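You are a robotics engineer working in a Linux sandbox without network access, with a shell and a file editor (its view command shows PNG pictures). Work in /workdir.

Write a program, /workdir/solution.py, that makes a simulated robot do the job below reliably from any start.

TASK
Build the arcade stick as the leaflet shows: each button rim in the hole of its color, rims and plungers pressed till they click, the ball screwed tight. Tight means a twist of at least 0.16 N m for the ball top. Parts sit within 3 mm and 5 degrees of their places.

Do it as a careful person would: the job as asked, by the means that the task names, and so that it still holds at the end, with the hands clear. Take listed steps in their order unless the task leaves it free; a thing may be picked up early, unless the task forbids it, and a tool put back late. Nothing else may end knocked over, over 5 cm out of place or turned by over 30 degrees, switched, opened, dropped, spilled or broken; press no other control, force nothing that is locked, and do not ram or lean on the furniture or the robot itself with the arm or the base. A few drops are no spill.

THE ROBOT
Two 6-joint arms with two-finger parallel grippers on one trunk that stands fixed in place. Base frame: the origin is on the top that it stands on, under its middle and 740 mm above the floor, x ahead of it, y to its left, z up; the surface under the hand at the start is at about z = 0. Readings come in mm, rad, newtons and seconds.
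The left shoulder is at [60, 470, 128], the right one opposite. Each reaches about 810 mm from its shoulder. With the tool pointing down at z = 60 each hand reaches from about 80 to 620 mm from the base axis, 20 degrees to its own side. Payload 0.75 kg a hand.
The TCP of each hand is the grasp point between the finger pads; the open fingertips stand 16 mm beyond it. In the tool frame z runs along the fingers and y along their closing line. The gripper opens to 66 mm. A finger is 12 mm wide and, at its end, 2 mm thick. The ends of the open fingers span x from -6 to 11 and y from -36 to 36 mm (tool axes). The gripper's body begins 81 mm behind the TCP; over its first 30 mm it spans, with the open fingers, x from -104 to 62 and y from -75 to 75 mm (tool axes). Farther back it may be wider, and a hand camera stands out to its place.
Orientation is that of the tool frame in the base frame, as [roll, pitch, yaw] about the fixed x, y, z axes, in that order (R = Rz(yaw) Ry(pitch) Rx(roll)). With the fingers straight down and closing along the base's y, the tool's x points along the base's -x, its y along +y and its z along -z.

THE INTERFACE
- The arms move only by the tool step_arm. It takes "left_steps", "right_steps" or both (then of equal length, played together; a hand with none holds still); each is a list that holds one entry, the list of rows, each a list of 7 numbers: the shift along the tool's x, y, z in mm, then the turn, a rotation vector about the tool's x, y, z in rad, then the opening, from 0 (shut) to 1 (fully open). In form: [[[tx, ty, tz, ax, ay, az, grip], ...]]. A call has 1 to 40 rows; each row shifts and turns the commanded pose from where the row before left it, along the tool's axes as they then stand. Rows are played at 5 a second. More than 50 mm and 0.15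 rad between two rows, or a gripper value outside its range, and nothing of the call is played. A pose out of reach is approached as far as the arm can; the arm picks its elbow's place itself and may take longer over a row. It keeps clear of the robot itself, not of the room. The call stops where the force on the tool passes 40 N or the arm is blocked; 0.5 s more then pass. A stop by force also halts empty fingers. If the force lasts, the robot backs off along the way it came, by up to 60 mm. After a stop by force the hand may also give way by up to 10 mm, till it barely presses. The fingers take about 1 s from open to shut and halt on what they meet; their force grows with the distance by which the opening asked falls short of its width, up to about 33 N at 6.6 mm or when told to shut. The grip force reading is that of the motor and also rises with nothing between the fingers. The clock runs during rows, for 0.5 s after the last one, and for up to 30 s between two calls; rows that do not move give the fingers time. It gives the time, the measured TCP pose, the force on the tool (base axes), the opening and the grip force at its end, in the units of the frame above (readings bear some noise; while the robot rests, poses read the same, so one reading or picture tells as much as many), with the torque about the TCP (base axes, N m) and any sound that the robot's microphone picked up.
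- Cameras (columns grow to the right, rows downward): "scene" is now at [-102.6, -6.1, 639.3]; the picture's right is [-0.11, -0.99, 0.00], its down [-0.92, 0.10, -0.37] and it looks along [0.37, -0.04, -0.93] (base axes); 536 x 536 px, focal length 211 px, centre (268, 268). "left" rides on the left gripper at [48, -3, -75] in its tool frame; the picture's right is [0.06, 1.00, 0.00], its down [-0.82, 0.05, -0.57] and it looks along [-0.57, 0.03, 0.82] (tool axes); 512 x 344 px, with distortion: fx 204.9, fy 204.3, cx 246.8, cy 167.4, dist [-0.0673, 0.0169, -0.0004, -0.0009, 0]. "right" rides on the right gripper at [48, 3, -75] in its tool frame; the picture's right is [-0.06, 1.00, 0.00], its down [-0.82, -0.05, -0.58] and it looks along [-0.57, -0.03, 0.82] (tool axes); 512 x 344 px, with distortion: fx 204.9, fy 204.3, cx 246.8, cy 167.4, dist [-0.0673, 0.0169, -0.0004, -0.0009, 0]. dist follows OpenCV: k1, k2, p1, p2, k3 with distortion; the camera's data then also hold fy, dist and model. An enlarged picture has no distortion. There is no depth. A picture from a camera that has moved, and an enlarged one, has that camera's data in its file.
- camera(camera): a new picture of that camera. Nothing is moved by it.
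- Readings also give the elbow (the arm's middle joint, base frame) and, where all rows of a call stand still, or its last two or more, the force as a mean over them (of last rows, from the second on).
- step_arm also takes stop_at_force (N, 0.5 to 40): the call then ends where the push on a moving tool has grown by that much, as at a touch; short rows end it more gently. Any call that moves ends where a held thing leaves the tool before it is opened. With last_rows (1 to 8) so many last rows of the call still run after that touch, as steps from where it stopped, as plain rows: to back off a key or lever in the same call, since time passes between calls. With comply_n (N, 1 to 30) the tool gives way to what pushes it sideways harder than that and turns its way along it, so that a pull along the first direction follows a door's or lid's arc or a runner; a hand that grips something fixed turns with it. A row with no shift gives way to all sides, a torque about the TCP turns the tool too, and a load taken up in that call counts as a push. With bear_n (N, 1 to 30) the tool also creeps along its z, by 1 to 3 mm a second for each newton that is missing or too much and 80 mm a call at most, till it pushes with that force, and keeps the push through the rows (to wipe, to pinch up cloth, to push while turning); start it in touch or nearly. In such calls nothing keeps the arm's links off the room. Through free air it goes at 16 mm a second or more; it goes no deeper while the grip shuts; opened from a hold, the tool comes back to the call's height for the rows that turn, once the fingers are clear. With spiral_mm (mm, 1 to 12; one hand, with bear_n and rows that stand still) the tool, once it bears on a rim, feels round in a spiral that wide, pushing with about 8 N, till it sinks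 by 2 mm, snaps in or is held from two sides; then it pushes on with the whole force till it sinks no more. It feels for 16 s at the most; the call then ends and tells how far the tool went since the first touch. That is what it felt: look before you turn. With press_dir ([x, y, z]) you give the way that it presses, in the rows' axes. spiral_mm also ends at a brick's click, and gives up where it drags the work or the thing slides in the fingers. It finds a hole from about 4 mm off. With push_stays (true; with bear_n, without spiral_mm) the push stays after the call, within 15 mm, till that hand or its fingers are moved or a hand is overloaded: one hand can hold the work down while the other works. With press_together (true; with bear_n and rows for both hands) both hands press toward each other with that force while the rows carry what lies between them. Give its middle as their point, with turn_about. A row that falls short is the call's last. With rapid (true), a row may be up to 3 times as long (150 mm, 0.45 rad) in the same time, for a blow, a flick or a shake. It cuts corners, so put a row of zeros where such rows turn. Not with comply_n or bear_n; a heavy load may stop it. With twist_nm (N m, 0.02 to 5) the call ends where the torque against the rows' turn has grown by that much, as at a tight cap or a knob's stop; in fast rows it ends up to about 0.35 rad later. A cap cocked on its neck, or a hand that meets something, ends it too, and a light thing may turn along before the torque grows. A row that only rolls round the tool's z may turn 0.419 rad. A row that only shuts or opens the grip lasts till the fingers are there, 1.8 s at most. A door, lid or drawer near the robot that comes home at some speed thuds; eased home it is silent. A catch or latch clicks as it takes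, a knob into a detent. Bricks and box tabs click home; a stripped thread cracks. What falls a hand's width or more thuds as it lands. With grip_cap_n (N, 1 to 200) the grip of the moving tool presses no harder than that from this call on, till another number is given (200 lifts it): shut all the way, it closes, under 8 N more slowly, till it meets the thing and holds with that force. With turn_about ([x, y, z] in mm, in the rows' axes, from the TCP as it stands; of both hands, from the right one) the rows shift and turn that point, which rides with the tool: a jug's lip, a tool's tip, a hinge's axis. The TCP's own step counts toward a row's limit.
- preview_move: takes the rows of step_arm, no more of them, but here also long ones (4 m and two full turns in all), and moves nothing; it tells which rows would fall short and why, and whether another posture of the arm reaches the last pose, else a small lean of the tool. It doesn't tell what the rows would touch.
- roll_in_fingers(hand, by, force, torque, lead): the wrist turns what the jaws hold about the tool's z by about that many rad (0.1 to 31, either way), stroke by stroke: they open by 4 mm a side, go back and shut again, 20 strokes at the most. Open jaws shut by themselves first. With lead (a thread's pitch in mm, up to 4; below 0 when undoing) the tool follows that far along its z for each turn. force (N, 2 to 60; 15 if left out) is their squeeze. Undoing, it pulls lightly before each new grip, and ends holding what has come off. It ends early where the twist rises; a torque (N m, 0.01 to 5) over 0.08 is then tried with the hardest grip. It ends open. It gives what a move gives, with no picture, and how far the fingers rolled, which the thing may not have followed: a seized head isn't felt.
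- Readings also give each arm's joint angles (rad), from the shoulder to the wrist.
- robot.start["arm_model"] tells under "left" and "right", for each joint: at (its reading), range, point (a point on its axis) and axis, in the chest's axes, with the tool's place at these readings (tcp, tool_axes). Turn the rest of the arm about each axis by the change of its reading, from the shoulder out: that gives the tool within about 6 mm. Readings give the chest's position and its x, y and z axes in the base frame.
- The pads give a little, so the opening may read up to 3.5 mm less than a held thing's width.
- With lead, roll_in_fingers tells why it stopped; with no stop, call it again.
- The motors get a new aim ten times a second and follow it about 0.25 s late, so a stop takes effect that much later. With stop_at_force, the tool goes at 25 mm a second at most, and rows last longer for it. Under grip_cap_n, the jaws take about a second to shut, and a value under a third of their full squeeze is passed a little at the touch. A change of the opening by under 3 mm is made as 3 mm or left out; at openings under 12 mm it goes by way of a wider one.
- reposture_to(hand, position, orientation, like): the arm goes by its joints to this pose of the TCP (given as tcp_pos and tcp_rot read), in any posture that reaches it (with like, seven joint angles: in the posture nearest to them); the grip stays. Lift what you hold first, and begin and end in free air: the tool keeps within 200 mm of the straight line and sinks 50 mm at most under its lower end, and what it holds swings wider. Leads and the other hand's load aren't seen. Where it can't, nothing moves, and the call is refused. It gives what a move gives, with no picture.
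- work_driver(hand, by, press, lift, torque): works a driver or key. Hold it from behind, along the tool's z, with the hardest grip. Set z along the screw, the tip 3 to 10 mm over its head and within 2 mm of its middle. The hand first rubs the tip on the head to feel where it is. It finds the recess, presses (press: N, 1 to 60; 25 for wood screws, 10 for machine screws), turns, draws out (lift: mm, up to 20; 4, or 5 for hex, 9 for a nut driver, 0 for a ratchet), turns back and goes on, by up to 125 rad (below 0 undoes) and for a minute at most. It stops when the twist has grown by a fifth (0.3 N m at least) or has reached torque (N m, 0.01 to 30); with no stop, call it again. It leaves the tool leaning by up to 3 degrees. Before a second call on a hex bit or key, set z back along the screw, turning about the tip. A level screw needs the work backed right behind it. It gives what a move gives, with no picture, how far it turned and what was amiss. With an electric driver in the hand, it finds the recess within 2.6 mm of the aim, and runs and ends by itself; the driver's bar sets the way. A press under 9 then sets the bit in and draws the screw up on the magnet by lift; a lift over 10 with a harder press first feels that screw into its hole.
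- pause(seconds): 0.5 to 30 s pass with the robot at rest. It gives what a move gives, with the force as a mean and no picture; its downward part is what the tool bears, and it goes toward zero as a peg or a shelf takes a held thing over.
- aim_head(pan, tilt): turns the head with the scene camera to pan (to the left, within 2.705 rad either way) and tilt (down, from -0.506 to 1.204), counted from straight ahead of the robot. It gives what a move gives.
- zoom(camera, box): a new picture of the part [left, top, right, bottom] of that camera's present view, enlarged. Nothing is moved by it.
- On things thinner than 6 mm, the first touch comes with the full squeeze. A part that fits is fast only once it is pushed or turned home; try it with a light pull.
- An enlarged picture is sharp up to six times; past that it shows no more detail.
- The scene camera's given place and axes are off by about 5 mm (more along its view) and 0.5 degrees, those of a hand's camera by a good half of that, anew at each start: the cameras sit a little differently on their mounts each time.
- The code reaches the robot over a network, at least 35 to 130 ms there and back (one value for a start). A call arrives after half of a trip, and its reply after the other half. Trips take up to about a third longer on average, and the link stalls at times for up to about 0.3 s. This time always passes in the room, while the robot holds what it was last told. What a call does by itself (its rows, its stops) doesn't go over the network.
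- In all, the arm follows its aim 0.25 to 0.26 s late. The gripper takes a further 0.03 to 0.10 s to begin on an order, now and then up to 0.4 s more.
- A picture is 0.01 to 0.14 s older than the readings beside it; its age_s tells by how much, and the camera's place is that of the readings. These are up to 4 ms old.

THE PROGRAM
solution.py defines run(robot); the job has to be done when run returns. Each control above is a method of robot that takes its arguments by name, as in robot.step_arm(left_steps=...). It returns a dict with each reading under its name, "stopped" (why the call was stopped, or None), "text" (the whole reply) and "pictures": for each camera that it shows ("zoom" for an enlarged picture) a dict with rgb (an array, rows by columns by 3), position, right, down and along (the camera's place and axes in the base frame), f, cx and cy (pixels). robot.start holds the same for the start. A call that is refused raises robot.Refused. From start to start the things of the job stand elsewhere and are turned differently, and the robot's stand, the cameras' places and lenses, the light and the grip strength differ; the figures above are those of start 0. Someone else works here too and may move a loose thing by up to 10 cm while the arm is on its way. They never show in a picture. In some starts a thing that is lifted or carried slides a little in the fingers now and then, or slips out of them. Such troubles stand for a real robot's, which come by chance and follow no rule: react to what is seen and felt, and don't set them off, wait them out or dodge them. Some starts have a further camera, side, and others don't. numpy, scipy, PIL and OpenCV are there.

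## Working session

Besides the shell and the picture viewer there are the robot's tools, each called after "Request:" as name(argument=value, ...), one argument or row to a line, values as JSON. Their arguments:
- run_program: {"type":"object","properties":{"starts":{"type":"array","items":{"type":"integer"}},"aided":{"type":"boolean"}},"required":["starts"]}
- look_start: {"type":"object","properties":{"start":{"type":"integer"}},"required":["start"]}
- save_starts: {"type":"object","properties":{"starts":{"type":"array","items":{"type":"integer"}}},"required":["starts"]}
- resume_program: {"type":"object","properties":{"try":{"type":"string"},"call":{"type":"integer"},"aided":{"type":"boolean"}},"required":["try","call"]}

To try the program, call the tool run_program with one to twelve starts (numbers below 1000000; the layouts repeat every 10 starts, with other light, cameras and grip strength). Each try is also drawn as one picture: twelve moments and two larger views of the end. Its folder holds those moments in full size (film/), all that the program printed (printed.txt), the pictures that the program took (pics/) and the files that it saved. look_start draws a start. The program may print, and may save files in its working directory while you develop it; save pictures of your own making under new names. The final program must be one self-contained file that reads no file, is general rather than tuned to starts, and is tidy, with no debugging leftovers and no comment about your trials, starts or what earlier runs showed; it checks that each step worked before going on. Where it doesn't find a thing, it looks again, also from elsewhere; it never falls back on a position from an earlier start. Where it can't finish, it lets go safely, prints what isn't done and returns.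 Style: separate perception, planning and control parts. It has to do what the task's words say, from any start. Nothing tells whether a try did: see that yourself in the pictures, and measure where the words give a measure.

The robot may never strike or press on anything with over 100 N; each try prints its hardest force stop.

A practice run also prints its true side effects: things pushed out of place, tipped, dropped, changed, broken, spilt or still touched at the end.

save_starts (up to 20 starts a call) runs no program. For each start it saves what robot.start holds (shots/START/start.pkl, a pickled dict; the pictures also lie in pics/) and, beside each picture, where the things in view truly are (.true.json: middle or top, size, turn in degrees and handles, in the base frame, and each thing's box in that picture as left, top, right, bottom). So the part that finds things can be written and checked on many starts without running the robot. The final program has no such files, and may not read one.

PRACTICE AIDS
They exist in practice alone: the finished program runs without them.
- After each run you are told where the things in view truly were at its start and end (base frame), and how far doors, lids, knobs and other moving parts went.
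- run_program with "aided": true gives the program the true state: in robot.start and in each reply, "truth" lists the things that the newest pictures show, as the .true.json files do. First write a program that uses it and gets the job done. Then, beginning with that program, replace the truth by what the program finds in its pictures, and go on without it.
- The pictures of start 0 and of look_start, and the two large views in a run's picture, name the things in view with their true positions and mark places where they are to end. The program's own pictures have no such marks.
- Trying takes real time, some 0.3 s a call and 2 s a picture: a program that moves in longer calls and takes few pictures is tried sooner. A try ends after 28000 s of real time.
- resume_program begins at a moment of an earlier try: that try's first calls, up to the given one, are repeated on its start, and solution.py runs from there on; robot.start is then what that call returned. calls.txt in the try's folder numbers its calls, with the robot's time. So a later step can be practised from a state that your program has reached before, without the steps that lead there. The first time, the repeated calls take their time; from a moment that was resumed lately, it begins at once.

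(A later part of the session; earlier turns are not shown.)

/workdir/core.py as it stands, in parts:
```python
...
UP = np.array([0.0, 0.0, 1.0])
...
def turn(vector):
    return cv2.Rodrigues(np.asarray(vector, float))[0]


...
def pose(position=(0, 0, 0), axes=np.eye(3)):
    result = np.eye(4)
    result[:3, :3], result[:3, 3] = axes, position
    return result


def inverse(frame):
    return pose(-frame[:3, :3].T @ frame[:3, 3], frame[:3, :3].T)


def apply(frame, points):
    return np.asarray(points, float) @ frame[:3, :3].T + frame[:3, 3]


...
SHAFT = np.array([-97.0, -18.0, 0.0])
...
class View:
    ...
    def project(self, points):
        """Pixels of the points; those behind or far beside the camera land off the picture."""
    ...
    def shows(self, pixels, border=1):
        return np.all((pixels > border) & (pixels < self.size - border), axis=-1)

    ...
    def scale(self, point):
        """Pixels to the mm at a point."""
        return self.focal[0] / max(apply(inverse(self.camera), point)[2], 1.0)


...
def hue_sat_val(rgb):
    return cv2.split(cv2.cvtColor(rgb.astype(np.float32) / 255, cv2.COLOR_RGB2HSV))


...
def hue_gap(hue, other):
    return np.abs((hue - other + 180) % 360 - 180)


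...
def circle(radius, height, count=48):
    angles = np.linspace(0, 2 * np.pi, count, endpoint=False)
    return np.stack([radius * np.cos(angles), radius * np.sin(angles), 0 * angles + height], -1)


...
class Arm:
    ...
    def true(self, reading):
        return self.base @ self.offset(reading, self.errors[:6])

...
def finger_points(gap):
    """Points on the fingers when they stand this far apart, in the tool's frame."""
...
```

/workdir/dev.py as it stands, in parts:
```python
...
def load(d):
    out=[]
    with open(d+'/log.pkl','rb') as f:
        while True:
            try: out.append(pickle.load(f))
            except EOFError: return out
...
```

```bash
cd /workdir && cat exp1.py exp2.py dev.py solution.py
```

```text
from core import *
from dev import Log, extra
import sys, pickle
np.set_printoptions(suppress=True,precision=2,linewidth=170)
def sweet(distance): return np.array([48,0,-75])+distance*np.array([-0.24,0,0.97])
def case_corners(case,grow=0):
    return apply(case,[(a*(CASE_HALF[0]+grow),b*(CASE_HALF[1]+grow),0) for a in (-1,1) for b in (-1,1)])
def make_room(case,hands,leaf=450):
    room=Heights(); room.add(case_corners(case,3)); room.add(apply(case,SHAFT+circle(6,44)))
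    room.add(circle(60,700))
    for h in hands: room.add(h.arm.foot+circle(105,200))
    for k in range(8): room.add(np.array([(x,y,35*(k+1)) for x in (leaf+6*k,600) for y in (-250,250)]))
    return room
def calibration_poses(arm, room, case, count=8):
    yaws=np.arange(24)*np.pi/12
    tools=np.concatenate([tools_at(apply(case,[10,0,0]),sweet(d),yaws,(-0.5,-0.25,0.05,0.35)) for d in (190,260)])
    local=np.vstack([BODY_POINTS,finger_points(66)])
    tools=tools[arm.strain(tools)+room.crowding(tools,local,((35,35),))<2.5]
    feat=np.column_stack([*arm.bends(tools),tools[:,2,2]])/[110,0.4,0.4,1.2,1]
    chosen=[int(np.argmax(feat[:,3]))]
    while len(chosen)<count:
        chosen.append(int(np.argmax(np.linalg.norm(feat[:,None]-feat[chosen],axis=2).min(axis=1))))
    print(len(tools),'candidates'); 
    return tools[sorted(chosen,key=lambda k:feat[k,3])]
def travel(h,room,goal,load=np.zeros((0,3))):
    h.anchor()
    route,cost=plan_route(h.arm,room,np.vstack([BODY_POINTS,finger_points(h.gap),load]),h.arm.true(h.command),goal)
    ok=h.follow(route); print('  travel',h.side,goal[:3,3],len(route),round(cost,1),ok,difference(h.tool,goal)*[1,1,1,57,57,57],extra(h.reply))
def park(h,room):
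    travel(h,room,pose(h.arm.foot+[300,0,200],facing(0)))
def calibrate(h,room,case):
    sightings=[]
    for tool in calibration_poses(h.arm,room,case):
        travel(h,room,tool); h.play([h.command]*2)
        v=h.look(case_corners(case,10 if len(sightings)<2 else -10))
        c,sc=search_case(v,case[:2,3],60,azimuth(case[:3,0])+np.radians(np.arange(-10,11,2)))
        c2,n=fit_case(v,c,15,0.08,slacks=(6,5,4,3,2,1.5,1,1))
        print('view',np.array(h.arm.bends(tool)),round(sc,1),n,difference(c2,case)*[1,1,1,57,57,57])
        if n>120:
            px,ow=trace_circles(v,c2,1.0); sightings.append((v.reading,v.rays(px)@v.camera[:3,:3],ow))
            m=h.arm.calibrate(case,sightings)
    e=h.arm.errors; print('CAL',h.side,np.array(m),np.degrees(e[:6]),e[6:9],np.degrees(e[9:12]),e[12:15],np.degrees(e[15:]))
    h.sightings=sightings
def fingers(h,name):
    v=h.look(apply(h.tool,[(2.7,s*(h.width/2+6),16) for s in(-1,1)])); T=h.arm.true(v.reading)
    im=cv2.resize(v.rgb.astype(np.uint8)[:,:,::-1],None,fx=2,fy=2)
    for u in v.project(apply(T,[(x,s*h.width/2,16) for s in(-1,1) for x in (7.7,-2.3)]))*2: cv2.circle(im,(int(u[0]),int(u[1])),2,(0,255,0),-1)
    cv2.imwrite(name,im[200:500])
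def setup(r):
    v=View(r.start['pictures']['scene'])
    case,sc=search_case(v,(270,0),220,np.radians(np.arange(0,360,2))); print('case',case[:3,3],np.degrees(azimuth(case[:3,0])),sc)
    hands=[Hand(r,s) for s in ('left','right')]
    room=make_room(case,hands)
    park(hands[1],room)
    for h in hands:
        calibrate(h,room,case); park(h,room); h.set_gap(20); fingers(h,h.side+'_fing.png')
    return case,hands,room
from exp1 import *
from types import SimpleNamespace as S
T=(0,1)
def rim(R,r,b): return S(pieces=[[(R,16),(R,22.8),(R-1.2,24)],[(r-2.5,0),(r,3),(r,16)]],creases=[(b,24,T)],R=R,H=24,low=16.8)
SH=dict(big=rim(17,14.3,13.3),small=rim(14,11.3,10.5),
 white=S(pieces=[[(9.5,0),(11.5,2),(11.5,20),(10,22)]],creases=[(11.5,2.5,(1,0)),(11.5,5.5,(1,0))],R=11.5,H=22,low=12),
 black=S(pieces=[[(7,0),(9,2),(9,21),(7.5,22)]],creases=[(9,2.5,(1,0)),(9,5.5,(1,0))],R=9,H=22,low=12),
 sleeve=S(pieces=[[(7,0),(7,28)]],creases=[(5,28,T)],R=7,H=28,low=16),
 cover=S(pieces=[[(18,0),(18,3)]],creases=[],R=18,H=3,low=-1.5),
 ball=S(pieces=[[(17*np.sin(a),15-17*np.cos(a)) for a in np.linspace(0.5,np.pi,20)]],creases=[],R=17,H=32,low=8))
DEG=[1,1,1,57.3,57.3,57.3]
def restore(robot,f):
    st=pickle.load(open(f,'rb')); r=Log(robot); hands=[]
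    for d in st['hands']:
        h=Hand.__new__(Hand); h.__dict__.update(d); h.robot=r; h.note(robot.start) if d['side']+'_tcp_pos' in robot.start else None; hands.append(h)
    return r,st['case'],hands
def save(r,case,hands,f='state.pkl'):
    pickle.dump(dict(n=r.n,case=case,hands=[{k:v for k,v in h.__dict__.items() if k not in('robot',)} for h in hands]),open(f,'wb'))
cnt=[0]
def draw(v,sh,F,tag=''):
    im=np.ascontiguousarray(v.rgb.astype(np.uint8)[:,:,::-1])
    p,n=outline(v,sh,F)
    for u in v.project(apply(F,p)): cv2.circle(im,(int(u[0]*4-2),int(u[1]*4-2)),4,(0,255,0),-1,cv2.LINE_AA,2)
    cnt[0]+=1; cv2.imwrite(f'd{cnt[0]:02d}_{tag}.png',im)
    pickle.dump((v,F),open(f'd{cnt[0]:02d}_{tag}.pkl','wb'))
def cloud(sh,grow=0): return np.concatenate([circle(sh.R+grow,z,12) for z in(-grow,sh.H+grow)])
def measure(h,sh,F,reach,free,tag):
    v=h.look(apply(F,cloud(sh,reach)))
    F2,q=fit_edges(v,lambda f:outline(v,sh,f),F,np.diag(free),reach)
    F2,q=fit_edges(v,lambda f:outline(v,sh,f),F2,np.diag(free),2)
    print(' measure',tag,F2[:3,3],F2[:3,2],'moved',difference(F2,F)*DEG,round(q,2)); draw(v,sh,F2,tag)
    return F2,v
def descend(h,goal,stages=(28,14,6,0),bias=None):
    bias=np.zeros(6) if bias is None else bias
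    for z in stages:
        aim=h.arm.reading_for(raised(goal,z))
        ok=h.play(glide(h.command,nudge(aim,bias),8))
        err=difference(aim,h.reading); print('  desc',z,-err*DEG,h.force,ok,extra(h.reply))
        bias=bias+err*[1,1,1,.7,.7,.7]
    return bias-err*[1,1,1,.7,.7,.7]
def push(h,steps,d=2):
    for k in range(steps):
        ok=h.play(glide(h.command,raised(h.command,-d),8)); print('  push',k,h.tool[:3,3],'over',(h.reading-h.command)[:3,3],h.force,h.width,ok,extra(h.reply))
        if not ok or 'lick' in h.reply['text']: print(h.reply['text'][-400:],[k for k in h.reply if not k.startswith(('left','right'))]); return
def grasp_pose(F,sh,yaw,lean):
    z=sh.low+4*np.cos(lean)+5*abs(np.sin(lean))
    return tools_at(F[:3,3]+UP*z,PINCH,[yaw],[lean])[0]
def pick(h,room,sh,F,yaw,lean,tag):
    h.gap=min(66,2*sh.R+16)
    travel(h,room,raised(grasp_pose(F,sh,yaw,lean),55))
    F,v=measure(h,sh,F,12,[8,8,2,1e-4,1e-4,1e-4],tag)
    descend(h,grasp_pose(F,sh,yaw,lean))
    h.set_gap(0); print('  width',h.width,h.reply[h.side+'_grip_force'],h.force,extra(h.reply))
    held=inverse(h.tool)@F
    h.follow(glide(h.tool,raised(h.tool,70),15))
    F2,v=measure(h,sh,h.tool@held,4,[2,2,2,.06,.06,.06],tag+'_held')
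    return inverse(h.arm.true(v.reading))@F2
def to_hole(h,room,sh,held,case,xy,yaw,lean,z,tag):
    spot=apply(case,[*xy,0])
    def goal(held):
        R=facing(yaw,lean); a=R@held[:3,2]; R=turn(np.cross(a,UP))@R
        return pose(spot+UP*z-R@held[:3,3],R)
    travel(h,room,raised(goal(held),50),apply(held,cloud(sh)))
    v=h.look(case_corners(case)); c2,n=fit_case(v,case,2,0.005); print(' case',difference(c2,case)*DEG,n, apply(c2,[*xy,0])-spot)
    F2,v=measure(h,sh,h.tool@held,4,[2,2,2,.06,.06,.06],tag+'_held2'); held=inverse(h.arm.true(v.reading))@F2
    return goal(held)
import numpy as np, cv2, os, sys, time, pickle
from scipy.spatial.transform import Rotation as Rot
np.set_printoptions(suppress=True,precision=2,linewidth=170)
class Log:
    def __init__(s,robot):
        s.r=robot; s.n=0; s.start=robot.start; s.last=dict(robot.start); s.f=open('log.pkl','wb'); s.Refused=robot.Refused
        s.dump('start',{},robot.start)
    def dump(s,name,kw,r):
        d={k:v for k,v in r.items() if k!='pictures'}
        d['pictures']={c:{k:v for k,v in p.items() if k!='rgb'} for c,p in r.get('pictures',{}).items()}
        pickle.dump(dict(n=s.n,name=name,kw=kw,r=d,state={k:v for k,v in s.last.items() if k not in('pictures','arm_model','text','truth')},wall=time.time()),s.f); s.f.flush()
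    def __getattr__(s,name):
        fn=getattr(s.r,name)
        def g(**kw):
            r=fn(**kw); s.n+=1
            s.last.update({k:v for k,v in r.items() if k!='pictures'})
            s.dump(name,kw,r); return r
        return g
def load(d):
    out=[]
    with open(d+'/log.pkl','rb') as f:
        while True:
            try: out.append(pickle.load(f))
            except EOFError: return out
def down(yaw=0,lean=0,roll=0):
    # yaw: azimuth of camera look direction; lean>0: fingers point along the look direction
    return Rot.from_euler('z',yaw).as_matrix()@Rot.from_euler('y',-lean).as_matrix()@Rot.from_euler('x',roll).as_matrix()@np.diag([-1.,1,-1])
class Arm:
    def __init__(s,r,side):
        s.r=r; s.side=side; s.p,s.R=s.read(); s.g=s.r.last[side+'_gripper_width']/66
        s.g=min(1,s.g)
    def read(s):
        l=s.r.last
        return np.array(l[s.side+'_tcp_pos'],float),Rot.from_euler('xyz',l[s.side+'_tcp_rot']).as_matrix()
    def rows(s,p,R,step=30,turn=0.12,n=None):
        p=np.array(p,float); w=Rot.from_matrix(s.R.T@R).as_rotvec()
        if n is None: n=int(max(1,np.ceil(np.linalg.norm(p-s.p)/step),np.ceil(np.linalg.norm(w)/turn)))
        rows=[]; Rc=s.R
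        for i in range(n):
            rows.append([*map(float,Rc.T@(p-s.p)/n),*map(float,w/n),float(s.g)]); Rc=Rc@Rot.from_rotvec(w/n).as_matrix()
        s.p=p; s.R=R; return rows
    def go(s,p,R=None,step=30,turn=0.12,still=0,n=None,**kw):
        rows=s.rows(p,s.R if R is None else R,step,turn,n)+[[0,0,0,0,0,0,float(s.g)]]*still
        r=s.r.step_arm(**{s.side+'_steps':[rows]},**kw)
        q,Q=s.read()
        print(s.r.n,s.side,'cmd',s.p,'err',q-s.p,np.degrees(Rot.from_matrix(Q@s.R.T).as_rotvec()),'F',r[s.side+'_ft_force'],'w',r[s.side+'_gripper_width'],r['stopped'] or '',extra(r))
        return r
    def grip(s,g,n=1,**kw):
        s.g=g
        return s.go(s.p,n=n,**kw)
def extra(r):
    return ' | '.join(l for l in r['text'].split('\n') if not l.startswith(('time','left_','right_','chest','head pan','left joints allow','right joints allow','truth')))[:600]
def proj(p,P):
    d=np.array(P,float)-p['position']
    return np.array([p['cx']+p['f']*d@p['right']/(d@p['along']),p['cy']+p['f']*d@p['down']/(d@p['along'])])
import sys; sys.path.insert(0,'/workdir')
from exp2 import *
def run(robot):
    sys.stdout=open('out.txt','w',buffering=1)
    r=Log(robot)
    v=View(r.start['pictures']['scene'])
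    case,sc=search_case(v,(270,0),220,np.radians(np.arange(0,360,2))); print('case',case[:3,3],np.degrees(azimuth(case[:3,0])),sc)
    hands=[Hand(r,s) for s in ('left','right')]
    room=make_room(case,hands,440); park(hands[1],room); views=[]
    for h in hands:
        calibrate(h,room,case); inward=-np.sign(h.arm.foot[1])
        for k,(rad,b) in enumerate([(420,1.4),(440,1.0),(420,.55),(420,.1),(240,.1),(240,.8),(240,1.5)]):
            travel(h,room,pose(h.arm.foot+rad*heading(inward*b)+UP*190,facing(inward*b,-0.15))); h.play([h.command])
            for gap in ((66,0) if k%2==0 else (0,66)):
                h.set_gap(gap); v=h.look(); v.gap=h.width; v.side=h.side; v.tool=h.arm.true(v.reading); v.rgb=v.rgb.astype(np.uint8); views.append(v)
        park(h,room)
    pickle.dump(views,open('views.pkl','wb')); save(r,case,hands)
```

View /workdir/start0/pics/000_scene.png

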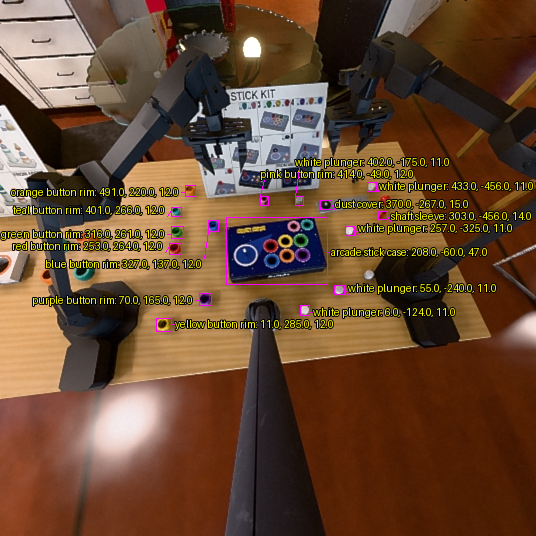

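```bash
cd /workdir && cat t_sv.py offl.py tile.py; python3 -c "
import json
d=json.load(open('shots/0/pics/000_scene.true.json'))
for t in (d if isinstance(d,list) else d.get('things',d)): print(t)
" | cut -c1-260; ls runs; ls runs/012_start20
```

```text
from core import *
import pickle,sys
ims=[]
for s in (20,21,22,23,25,6,27,28):
    V=[v for v in pickle.load(open(f'runs/012_start{s}/views.pkl','rb')) if v.gap>30]
    ims+=[V[k].rgb[:,:,::-1] for k in (5,12)]
cv2.imwrite('a.png',cv2.resize(np.vstack([np.hstack(ims[i:i+4]) for i in range(0,16,4)]),None,fx=.9,fy=.9,interpolation=cv2.INTER_AREA))
import numpy as np, cv2, json, glob, pickle, os
from scipy.spatial.transform import Rotation as Rot
from dev import load
np.set_printoptions(suppress=True,precision=2,linewidth=170)
def loadpic(f):
    p=json.load(open(f[:-4]+'.json')); p={k:(np.array(v,float) if isinstance(v,list) else v) for k,v in p.items()}
    p['rgb']=cv2.imread(f)[:,:,::-1].copy(); return p
def pics(d):
    "log entries that have pictures, with their files"
    l=[e for e in load(d) if e['n']>0 and e['r']['pictures']]
    fs=[f for f in sorted(glob.glob(d+'/pics/*.png'),key=lambda f:int(os.path.basename(f).split('_')[0])) if not os.path.basename(f).startswith('000_')]
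    assert len(l)==len(fs),(len(l),len(fs))
    return list(zip(l,fs))
def tool(e,side):
    s=e['state']; T=np.eye(4); T[:3,3]=s[side+'_tcp_pos']; T[:3,:3]=Rot.from_euler('xyz',s[side+'_tcp_rot']).as_matrix(); return T
import sys,cv2,numpy as np,glob
# usage: tile.py out cols scale files...
out=sys.argv[1]; cols=int(sys.argv[2]); sc=float(sys.argv[3]); fs=sys.argv[4:]
ims=[]
for f in fs:
    im=cv2.imread(f); im=cv2.resize(im,None,fx=sc,fy=sc,interpolation=cv2.INTER_AREA if sc<1 else cv2.INTER_CUBIC)
    cv2.putText(im,f.split('/')[-1][:-4],(3,14),0,0.45,(0,255,0),1); ims.append(im)
h=max(i.shape[0] for i in ims); w=max(i.shape[1] for i in ims)
rows=(len(ims)+cols-1)//cols
M=np.zeros((rows*h,cols*w,3),np.uint8)
for k,i in enumerate(ims): M[k//cols*h:k//cols*h+i.shape[0],k%cols*w:k%cols*w+i.shape[1]]=i
cv2.imwrite(out,M)
{'name': 'arcade stick case', 'centre': [208.0, -60.0, 47.0], 'size': [298.0, 182.0, 94.0], 'yaw': -89.0, 'tilt': 0, 'foot_top_z': [0.0, 94.0], 'box': [226, 217, 327, 284]}
{'name': 'dust cover', 'centre': [370.0, -267.0, 15.0], 'size': [38.0, 36.0, 4.0], 'yaw': -86.0, 'tilt': 0, 'foot_top_z': [13.0, 17.0], 'box': [320, 200, 331, 209]}
{'name': 'shaft sleeve', 'centre': [303.0, -456.0, 14.0], 'size': [15.0, 15.0, 28.0], 'yaw': -64.0, 'tilt': 0, 'foot_top_z': [0.0, 28.0], 'box': [378, 211, 387, 219]}
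{'name': 'red button rim', 'centre': [253.0, 264.0, 12.0], 'size': [35.0, 33.0, 24.0], 'yaw': -81.0, 'tilt': 0, 'foot_top_z': [0.0, 24.0], 'box': [169, 243, 181, 254]}
{'name': 'yellow button rim', 'centre': [11.0, 285.0, 12.0], 'size': [35.0, 33.0, 24.0], 'yaw': 122.0, 'tilt': 0, 'foot_top_z': [0.0, 24.0], 'box': [156, 318, 171, 331]}
{'name': 'green button rim', 'centre': [316.0, 261.0, 12.0], 'size': [35.0, 33.0, 24.0], 'yaw': -148.0, 'tilt': 0, 'foot_top_z': [0.0, 24.0], 'box': [171, 226, 183, 238]}
{'name': 'blue button rim', 'centre': [327.0, 137.0, 12.0], 'size': [35.0, 33.0, 24.0], 'yaw': -165.0, 'tilt': 0, 'foot_top_z': [0.0, 24.0], 'box': [208, 220, 218, 231]}
{'name': 'orange button rim', 'centre': [491.0, 220.0, 12.0], 'size': [35.0, 33.0, 24.0], 'yaw': 63.0, 'tilt': 0, 'foot_top_z': [0.0, 24.0], 'box': [185, 185, 195, 196]}
{'name': 'purple button rim', 'centre': [70.0, 165.0, 12.0], 'size': [35.0, 33.0, 24.0], 'yaw': -130.0, 'tilt': 0, 'foot_top_z': [0.0, 24.0], 'box': [199, 293, 211, 305]}
{'name': 'pink button rim', 'centre': [414.0, -49.0, 12.0], 'size': [29.0, 28.0, 24.0], 'yaw': 152.0, 'tilt': 0, 'foot_top_z': [0.0, 24.0], 'box': [260, 196, 268, 205]}
{'name': 'teal button rim', 'centre': [401.0, 266.0, 12.0], 'size': [29.0, 28.0, 24.0], 'yaw': 40.0, 'tilt': 0, 'foot_top_z': [0.0, 24.0], 'box': [171, 207, 181, 216]}
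{'name': 'white plunger', 'centre': [55.0, -240.0, 11.0], 'size': [24.0, 24.0, 23.0], 'yaw': -169.0, 'tilt': 0, 'foot_top_z': [0.0, 23.0], 'box': [334, 285, 344, 294]}
{'name': 'white plunger', 'centre': [402.0, -175.0, 11.0], 'size': [24.0, 24.0, 23.0], 'yaw': -86.0, 'tilt': 0, 'foot_top_z': [0.0, 23.0], 'box': [295, 196, 303, 205]}
{'name': 'white plunger', 'centre': [6.0, -124.0, 11.0], 'size': [24.0, 24.0, 23.0], 'yaw': -115.0, 'tilt': 0, 'foot_top_z': [0.0, 23.0], 'box': [300, 305, 309, 315]}
{'name': 'white plunger', 'centre': [257.0, -325.0, 11.0], 'size': [24.0, 24.0, 23.0], 'yaw': 109.0, 'tilt': 0, 'foot_top_z': [0.0, 23.0], 'box': [345, 226, 354, 235]}
{'name': 'white plunger', 'centre': [433.0, -456.0, 11.0], 'size': [24.0, 24.0, 23.0], 'yaw': 101.0, 'tilt': 0, 'foot_top_z': [0.0, 23.0], 'box': [367, 182, 376, 191]}
002_start1
003_start0
004_start3
004_start5
005_start0
006_start0
007_start15
007_start2
007_start4
008_start4
009_start0
009_start2
009_start4
010_start0
011_start0
012_start20
012_start21
012_start22
012_start23
012_start24
012_start25
012_start27
012_start28
012_start29
012_start6
calls.txt
film
film.png
log.pkl
out.txt
pics
printed.txt
solution.py
state.pkl
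views.pkl
```

```bash
cd /workdir && cat > t_sv2.py <<'E'
from core import *
import pickle,sys
s=sys.argv[1]
V=[v for v in pickle.load(open(f'runs/012_start{s}/views.pkl','rb')) if v.gap>30]
ims=[v.rgb[:,:,::-1] for v in V]+[np.zeros_like(V[0].rgb)]
cv2.imwrite('a.png',np.vstack([np.hstack(ims[i:i+3]) for i in range(0,15,3)]))
E
python3 t_sv2.py 20; cat runs/012_start20/out.txt | tail -30; tail -3 runs/012_start20/calls.txt
```

```text
  travel left [292.44 454.79 190.  ] 8 2.4 True [ 3.56 -2.74 -5.69  0.17  1.7  -0.06] 
  travel left [220.85 306.58 190.  ] 8 2.4 True [-0.91  1.7  -1.31  0.53  0.28  0.07] 
  travel left [ 70.62 239.35 190.  ] 8 2.4 True [ 0.57  4.43 -1.6   0.59  0.07  0.03] 
  travel left [353.64 478.75 200.  ] 15 4.5 True [-2.89 -0.28 -6.16 -0.01  1.02 -0.56] 
107 candidates
  travel right [ 177.1  -115.2   146.77] 41 14.4 True [-0.9  -1.5  -0.07 -0.16  0.41  0.25] 
view [341.1   -0.2    0.72  -2.75] 5.5 376 [  2.06 -10.41  -3.09   0.72   3.23  -3.55]
  travel right [278.64 -67.99 213.52] 14 5.7 True [-0.89 -0.22 -5.77 -0.57  0.    0.37] 
view [562.75   0.3    1.89  -2.14] 6.9 450 [-3.92 -2.79  0.73  0.25  0.4   0.23]
  travel right [229.26 -92.9  155.5 ] 8 2.5 True [  1.25  -0.43 -15.03  -1.94   0.91   0.33] 
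view [445.76   0.37   1.27  -1.49] 5.2 345 [ 1.79  1.37 -0.1   0.21 -0.02 -0.  ]
  travel right [186.74 -98.5  155.5 ] 13 3.9 True [  0.12   0.15 -11.16  -1.47   0.5   -0.21] 
view [385.26  -0.08   0.93   0.26] 6.8 397 [-0.66  1.17  0.5   0.23  0.03  0.1 ]
  travel right [230.23 -53.05 227.25] 8 3.0 True [-0.54 -0.33 -7.65 -0.59  0.28  0.23] 
view [566.75   0.15   1.96   0.63] 7.2 446 [-0.31  0.02  0.25  0.01  0.61 -0.02]
  travel right [251.55 -95.25 146.77] 11 3.7 True [  0.28  -1.51 -15.9   -1.77   1.42   0.44] 
view [465.54   0.5    1.42   1.28] 6.7 409 [-0.63  0.21  0.45  0.29  0.41 -0.01]
  travel right [ 204.35 -122.5   146.77] 11 3.3 True [ 1.51 -0.3  -9.84 -1.36  1.15  0.16] 
view [344.9    0.37   0.78   2.39] 6.3 376 [ 0.17 -0.26  0.11  0.18 -0.01 -0.09]
  travel right [204.35 -64.93 161.28] 6 3.4 True [ 0.77 -2.15 -4.12 -0.38  0.11  0.2 ] 
view [492.27  -0.01   1.48   2.79] 6.7 391 [ 0.12 -0.02  0.43  0.1   0.16 -0.02]
CAL right [0.09 0.09 0.28 0.1  0.07 0.13 0.06 0.09] [ 1.01  0.59  0.02 -2.16 -0.71 -1.69] [ 0.86 -0.99 -3.42] [ 0.12  0.33 -0.02] [-1.67  6.1   0.02] [-0.15 -0.56]
  travel right [129.71 -49.91 190.  ] 31 2020.5 True [ 3.71 -1.34 -4.85 -0.67  0.23 -0.41] 
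  travel right [296.06 -93.55 190.  ] 7 3.2 True [-0.85 -0.93 -4.13 -0.7   0.35  0.44] 
  travel right [ 416.39 -244.27  190.  ] 13 3023.9 True [-2.7  -0.53 -3.77 -0.24  0.49  0.32] 
  travel right [ 476.23 -421.87  190.  ] 17 1022.1 True [-0.3   2.22 -2.43 -0.09  0.9   0.16] 
  travel right [ 297.13 -439.84  190.  ] 7 2.1 True [ 1.35  1.16 -5.4  -0.11  1.41  0.22] 
  travel right [ 225.54 -291.63  190.  ] 8 2.4 True [-2.28 -4.28 -4.05 -0.59  0.73 -0.36] 
  travel right [  75.3 -224.4  190. ] 8 2.4 True [-0.93 -3.89 -1.96 -0.63  0.07 -0.19] 
  travel right [ 358.33 -463.8   200.  ] 15 4.5 True [-5.31 -1.2  -6.06 -0.04  1.01  0.25] 
136 170.7 s step_arm
137 170.8 s zoom
138 174.4 s step_arm
```

View /workdir/a.png

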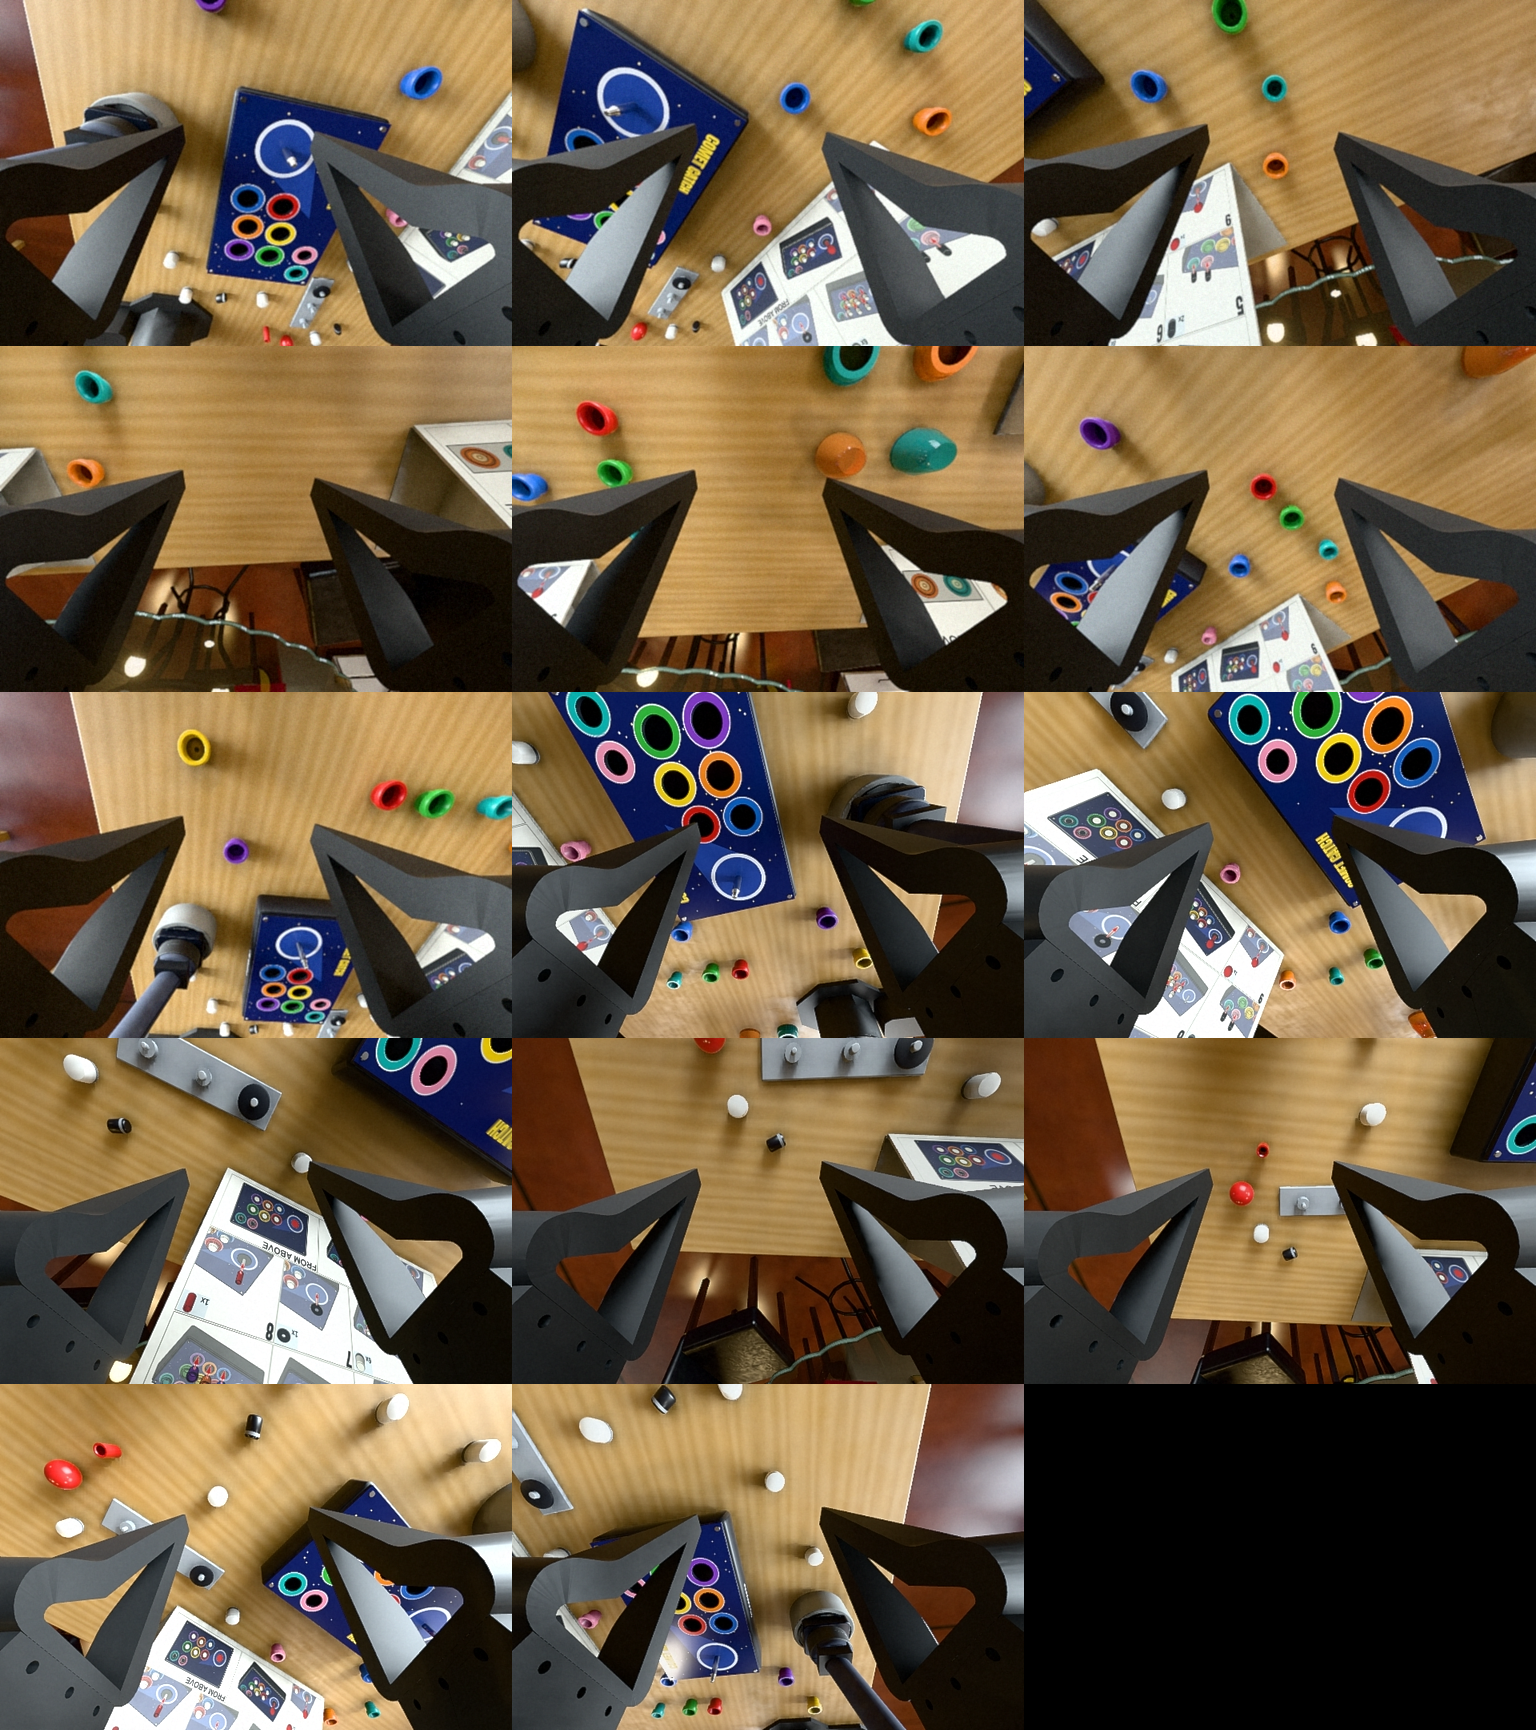

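Request:
save_starts(
  starts=[20,21,22,23,25,27,28,29],
)

```text
shots/20: start.pkl, pics/000_scene.true.json, pics/000_right.true.json, pics/000_left.true.json
shots/21: start.pkl, pics/000_scene.true.json, pics/000_right.true.json, pics/000_left.true.json
shots/22: start.pkl, pics/000_scene.true.json, pics/000_right.true.json, pics/000_left.true.json
shots/23: start.pkl, pics/000_scene.true.json, pics/000_right.true.json, pics/000_left.true.json
shots/25: start.pkl, pics/000_scene.true.json, pics/000_right.true.json, pics/000_left.true.json
shots/27: start.pkl, pics/000_scene.true.json, pics/000_right.true.json, pics/000_left.true.json, pics/000_side.true.json
shots/28: start.pkl, pics/000_scene.true.json, pics/000_right.true.json, pics/000_left.true.json
shots/29: start.pkl, pics/000_scene.true.json, pics/000_right.true.json, pics/000_left.true.json, pics/000_side.true.json
```

```bash
cd /workdir && cat > truth.py <<'E'
import json,glob,numpy as np
def things(s):
    out=[]
    for f in glob.glob(f'/workdir/shots/{s}/pics/*.true.json'):
        d=json.load(open(f)); d=d if isinstance(d,list) else d.get('things',d)
        for t in d:
            if not any(o['name']==t['name'] and np.linalg.norm(np.subtract(o['centre'],t['centre']))<8 for o in out): out.append(t)
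    return out
if __name__=='__main__':
    for s in (0,20,10):
        print(s,[(t['name'][:9],t['centre'][:2]) for t in sorted(things(s),key=lambda t:(t['name'],t['centre']))])
    names={}
    for s in range(20):
        for t in things(s): names.setdefault(t['name'],[]).append((s,t['centre'],t['size'],t['yaw']))
    for n,v in names.items():
        print(n,len(v),v[0])
E
python3 truth.py
```

```text
0 [('arcade st', [208.0, -60.0]), ('blue butt', [327.0, 137.0]), ('dust cove', [370.0, -267.0]), ('green but', [316.0, 261.0]), ('orange bu', [491.0, 220.0]), ('pink butt', [414.0, -49.0]), ('purple bu', [70.0, 165.0]), ('red butto', [253.0, 264.0]), ('shaft sle', [303.0, -456.0]), ('teal butt', [401.0, 266.0]), ('white plu', [6.0, -124.0]), ('white plu', [55.0, -240.0]), ('white plu', [257.0, -325.0]), ('white plu', [402.0, -175.0]), ('white plu', [433.0, -456.0]), ('yellow bu', [11.0, 285.0])]
20 [('arcade st', [208.0, -60.0]), ('blue butt', [327.0, 137.0]), ('dust cove', [370.0, -267.0]), ('green but', [316.0, 261.0]), ('orange bu', [491.0, 220.0]), ('pink butt', [414.0, -49.0]), ('purple bu', [71.0, 165.0]), ('red butto', [253.0, 263.0]), ('shaft sle', [303.0, -456.0]), ('teal butt', [401.0, 266.0]), ('white plu', [6.0, -124.0]), ('white plu', [55.0, -240.0]), ('white plu', [257.0, -325.0]), ('white plu', [402.0, -175.0]), ('white plu', [433.0, -456.0]), ('yellow bu', [11.0, 285.0])]
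10 [('arcade st', [208.0, -60.0]), ('blue butt', [327.0, 137.0]), ('dust cove', [370.0, -267.0]), ('green but', [316.0, 261.0]), ('orange bu', [491.0, 220.0]), ('pink butt', [414.0, -49.0]), ('purple bu', [71.0, 165.0]), ('red butto', [253.0, 263.0]), ('shaft sle', [303.0, -456.0]), ('teal butt', [401.0, 266.0]), ('white plu', [6.0, -124.0]), ('white plu', [55.0, -240.0]), ('white plu', [257.0, -325.0]), ('white plu', [402.0, -175.0]), ('white plu', [433.0, -456.0]), ('yellow bu', [11.0, 285.0])]
arcade stick case 20 (0, [208.0, -60.0, 47.0], [298.0, 182.0, 94.0], -89.0)
dust cover 20 (0, [370.0, -267.0, 15.0], [38.0, 36.0, 4.0], -86.0)
shaft sleeve 20 (0, [303.0, -456.0, 14.0], [15.0, 15.0, 28.0], -64.0)
red button rim 20 (0, [253.0, 264.0, 12.0], [35.0, 33.0, 24.0], -81.0)
yellow button rim 20 (0, [11.0, 285.0, 12.0], [35.0, 33.0, 24.0], 122.0)
green button rim 20 (0, [316.0, 261.0, 12.0], [35.0, 33.0, 24.0], -148.0)
blue button rim 20 (0, [327.0, 137.0, 12.0], [35.0, 33.0, 24.0], -165.0)
orange button rim 20 (0, [491.0, 220.0, 12.0], [35.0, 33.0, 24.0], 63.0)
purple button rim 20 (0, [70.0, 165.0, 12.0], [35.0, 33.0, 24.0], -130.0)
pink button rim 20 (0, [414.0, -49.0, 12.0], [29.0, 28.0, 24.0], 152.0)
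teal button rim 20 (0, [401.0, 266.0, 12.0], [29.0, 28.0, 24.0], 40.0)
white plunger 98 (0, [55.0, -240.0, 11.0], [24.0, 24.0, 23.0], -169.0)
ball top 1 (6, [405.0, -142.0, 16.0], [34.0, 34.0, 32.0], -112.0)
peg block 1 (6, [411.0, -311.0, 11.0], [190.0, 48.0, 21.0], -98.0)
```

```bash
cd /workdir && cat > t_col.py <<'E'
from core import *
from truth import things
import pickle,sys
np.set_printoptions(suppress=True,precision=2,linewidth=200)
def fmask(v):
    m=np.zeros(v.rgb.shape[:2],np.uint8); P=finger_points(v.gap)
    for s in (-1,1):
        px=v.project(apply(v.tool,P[P[:,1]*s>0])); cv2.fillConvexPoly(m,cv2.convexHull(px.astype(np.int32)),1)
    return cv2.dilate(m,np.ones((9,9)))>0
for s in (20,21,22,23,25,6,27,28,29):
    V=[v for v in pickle.load(open(f'runs/012_start{s}/views.pkl','rb')) if v.gap>30]
    case=pickle.load(open(f'runs/012_start{s}/state.pkl','rb'))['case']
    T=things(s); c=[t for t in T if 'case' in t['name']][0]
    M=case@inverse(pose([*c['centre'][:2],52],turn(UP*np.radians(c['yaw']))))
    if M[0,0]<0: M=case@inverse(pose([*c['centre'][:2],52],turn(UP*np.radians(c['yaw']+180))))
    for side in ('left','right'):
        S={}
        for v in V:
            if v.side!=side: continue
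            v.rgb=v.rgb.astype(np.float32); m=fmask(v)
            def add(n,P):
                px=v.project(P); ok=v.shows(px,3)&(v.scale(P[0])>0.55)
                px=px[ok].astype(int); px=px[~m[px[:,1],px[:,0]]]
                S.setdefault(n,[]).append(v.rgb[px[:,1],px[:,0]])
            add('print',apply(case,SHAFT+circle(34.5,0)))
            for t in T:
                f=apply(M,[*t['centre'][:2],0]); n=t['name'].split()[0]
                if 'rim' in t['name']: add(n,f+circle(15.3 if t['size'][0]>32 else 12.4,24))
                if n=='white': add(n,f+circle(6,22))
                if 'case' not in t['name'] and n!='dust': add('wood',f+circle(45,0))
        line=f'{s} {side[0]} '
        for n in ['wood','print','white','orange','yellow','red','pink','purple','teal','green','blue']:
            if n in S and len(np.concatenate(S[n]))>10:
                a=np.concatenate(S[n]); h,sa,va=hue_sat_val(np.median(a,0)[None,None]); line+=f' {n[:3]} {h[0,0]:3.0f} {sa[0,0]*100:2.0f} {va[0,0]*100:2.0f}'
        print(line)
E
python3 t_col.py
```

```text
20 l  woo  37 53 73 pri 221 12 93 ora  27 76 90 yel  43 64 72 red   4 69 71 pin 345 36 80 pur 342 29 56 tea 174 65 57 gre 108 59 58 blu 214 56 65
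20 r  woo  37 54 66 pri 219 12 95 whi  68  3 89 pin 341 36 78 pur 251 13 40 blu 218 62 71
21 l  woo  37 64 53 pri 219  7 81 ora  28 87 73 yel  48 92 67 red   5 85 59 pin 349 38 70 pur 282 56 47 tea 173 69 48 gre 104 69 49 blu 213 75 56
21 r  woo  36 58 69 pri 227  6 91 whi  60  6 91
22 l  woo  33 62 68 pri 333  4 87 whi  27 17 79 ora  30 95 45 yel  40 77 72 red  10 85 69 pin  26 53 72 pur 353 38 53 tea 158 75 32 gre  92 71 43 blu 222 32 48
22 r  woo  34 64 76 pri   0  0 100 whi  56  5 100 ora  26 100 53
23 l  woo  36 49 81 pri 204  8 100 whi  30  3 82 ora  31 87 67 yel  43 60 81 red   5 73 80 pin 349 30 91 pur 286 45 65 tea 174 70 48 gre 115 50 64 blu 201 49 59
23 r  woo  39 44 62 pri 222 16 95 whi 203  8 89 red   3 81 65 tea 180 88 42 blu 219 66 74
25 l  woo  36 63 71 pri 210  3 78 whi  44 18 80 ora  32 80 71 yel  41 74 62 red  16 86 52 pin  27 57 68 pur 335 59 44 tea 114 45 42 gre 102 65 46 blu 163 55 32
25 r  woo  34 65 61 pri 275  6 85 whi  32 19 80 yel  45 74 76 red  13 96 41 tea 176 64 40
6 l  woo  32 53 75 pri 234 13 87 ora  28 82 78 yel  41 78 65 red   4 79 72 pin  11 41 78 pur 320 50 47 tea 162 52 46 gre 111 57 47 blu 206 59 54
6 r  woo  39 43 60 pri 222 21 95 whi 213 10 85 yel  41 46 72
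27 l  woo  34 55 84 pri 240  5 95 whi  32  9 94 ora  29 75 79 yel  45 71 80 red  12 73 75 pin  14 57 53 pur 292 46 61 tea 161 64 56 gre 102 53 59 blu 206 58 59
27 r  woo  36 56 69 pri 219  3 97 whi 180  3 93 pin 349 57 42
28 l  woo  32 61 66 pri 240 11 81 whi  35 16 79 ora  32 83 65 yel  45 87 80 red   6 82 70 pin 350 39 92 pur 284 49 60 tea 170 64 54 gre 114 61 60 blu 209 75 53
28 r  woo  40 50 57 pri 215 19 93 whi  96  3 76 yel  49 75 58
29 l  woo  36 52 79 pri 223  9 96 whi  60  3 98 ora  32 67 76 yel  47 73 92 red   7 91 44 pin  25 49 70 pur 314 39 56 tea 118 27 23 gre  87 53 57 blu 211 60 69
29 r  woo  35 50 60 pri 223 12 100 whi 150  2 88 red   5 100 43 pur 275 47 66 tea 154 83 28 blu 217 59 73
```

```bash
cd /workdir && cat > t_lab.py <<'E'
from core import *
import pickle,sys
np.set_printoptions(suppress=True,precision=2,linewidth=200)
def fmask(v):
    m=np.zeros(v.rgb.shape[:2],np.uint8); P=finger_points(v.gap)
    for s in (-1,1):
        px=v.project(apply(v.tool,P[P[:,1]*s>0])); cv2.fillConvexPoly(m,cv2.convexHull(px.astype(np.int32)),1)
    return cv2.dilate(m,np.ones((7,7)))>0
PROTO={"teal": (174,.75), "pink": (342,.42), "green": (116,.7), "yellow": (49,.87), "red": (2,.85), "purple": (277,.68),
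        "orange": (26,.9), "blue": (216,.78),'white':(40,.05)}
def chroma(h,s): return s*np.exp(1j*np.radians(h))
def label(v):
    h,s,val=hue_sat_val(cv2.GaussianBlur(v.rgb,(0,0),0.7)); c=chroma(h,s); m=fmask(v)
    ok=~m&(val>0.25)&(hue_gap(h,36)<14)&(s>.25)
    t=np.median(c.real[ok])+1j*np.median(c.imag[ok]); tv=np.median(val[ok])
    P=[chroma(*p) for p in PROTO.values()]+[t]
    D=np.stack([abs(c-p) for p in P]); L=D.argmin(0)
    L[val<0.4*tv]=10; L[m]=11
    return L
col=np.array([(0,200,200),(255,150,200),(0,200,0),(255,255,0),(255,0,0),(150,0,200),(255,120,0),(0,80,255),(255,255,255),(110,100,80),(0,0,0),(60,60,60)],np.uint8)
ims=[]
for s,ks in ((22,(2,6,10,13)),(25,(2,5,11,12)),(29,(1,6,10,12))):
    V=[v for v in pickle.load(open(f'runs/012_start{s}/views.pkl','rb')) if v.gap>30]
    for k in ks:
        v=V[k]; raw=v.rgb; v.rgb=v.rgb.astype(np.float32); ims+=[raw[:,:,::-1],col[label(v)][:,:,::-1]]
cv2.imwrite('a.png',cv2.resize(np.vstack([np.hstack(ims[i:i+4]) for i in range(0,24,4)]),None,fx=.85,fy=.85,interpolation=cv2.INTER_AREA))
E
python3 t_lab.py
```

```text
(no output)
```

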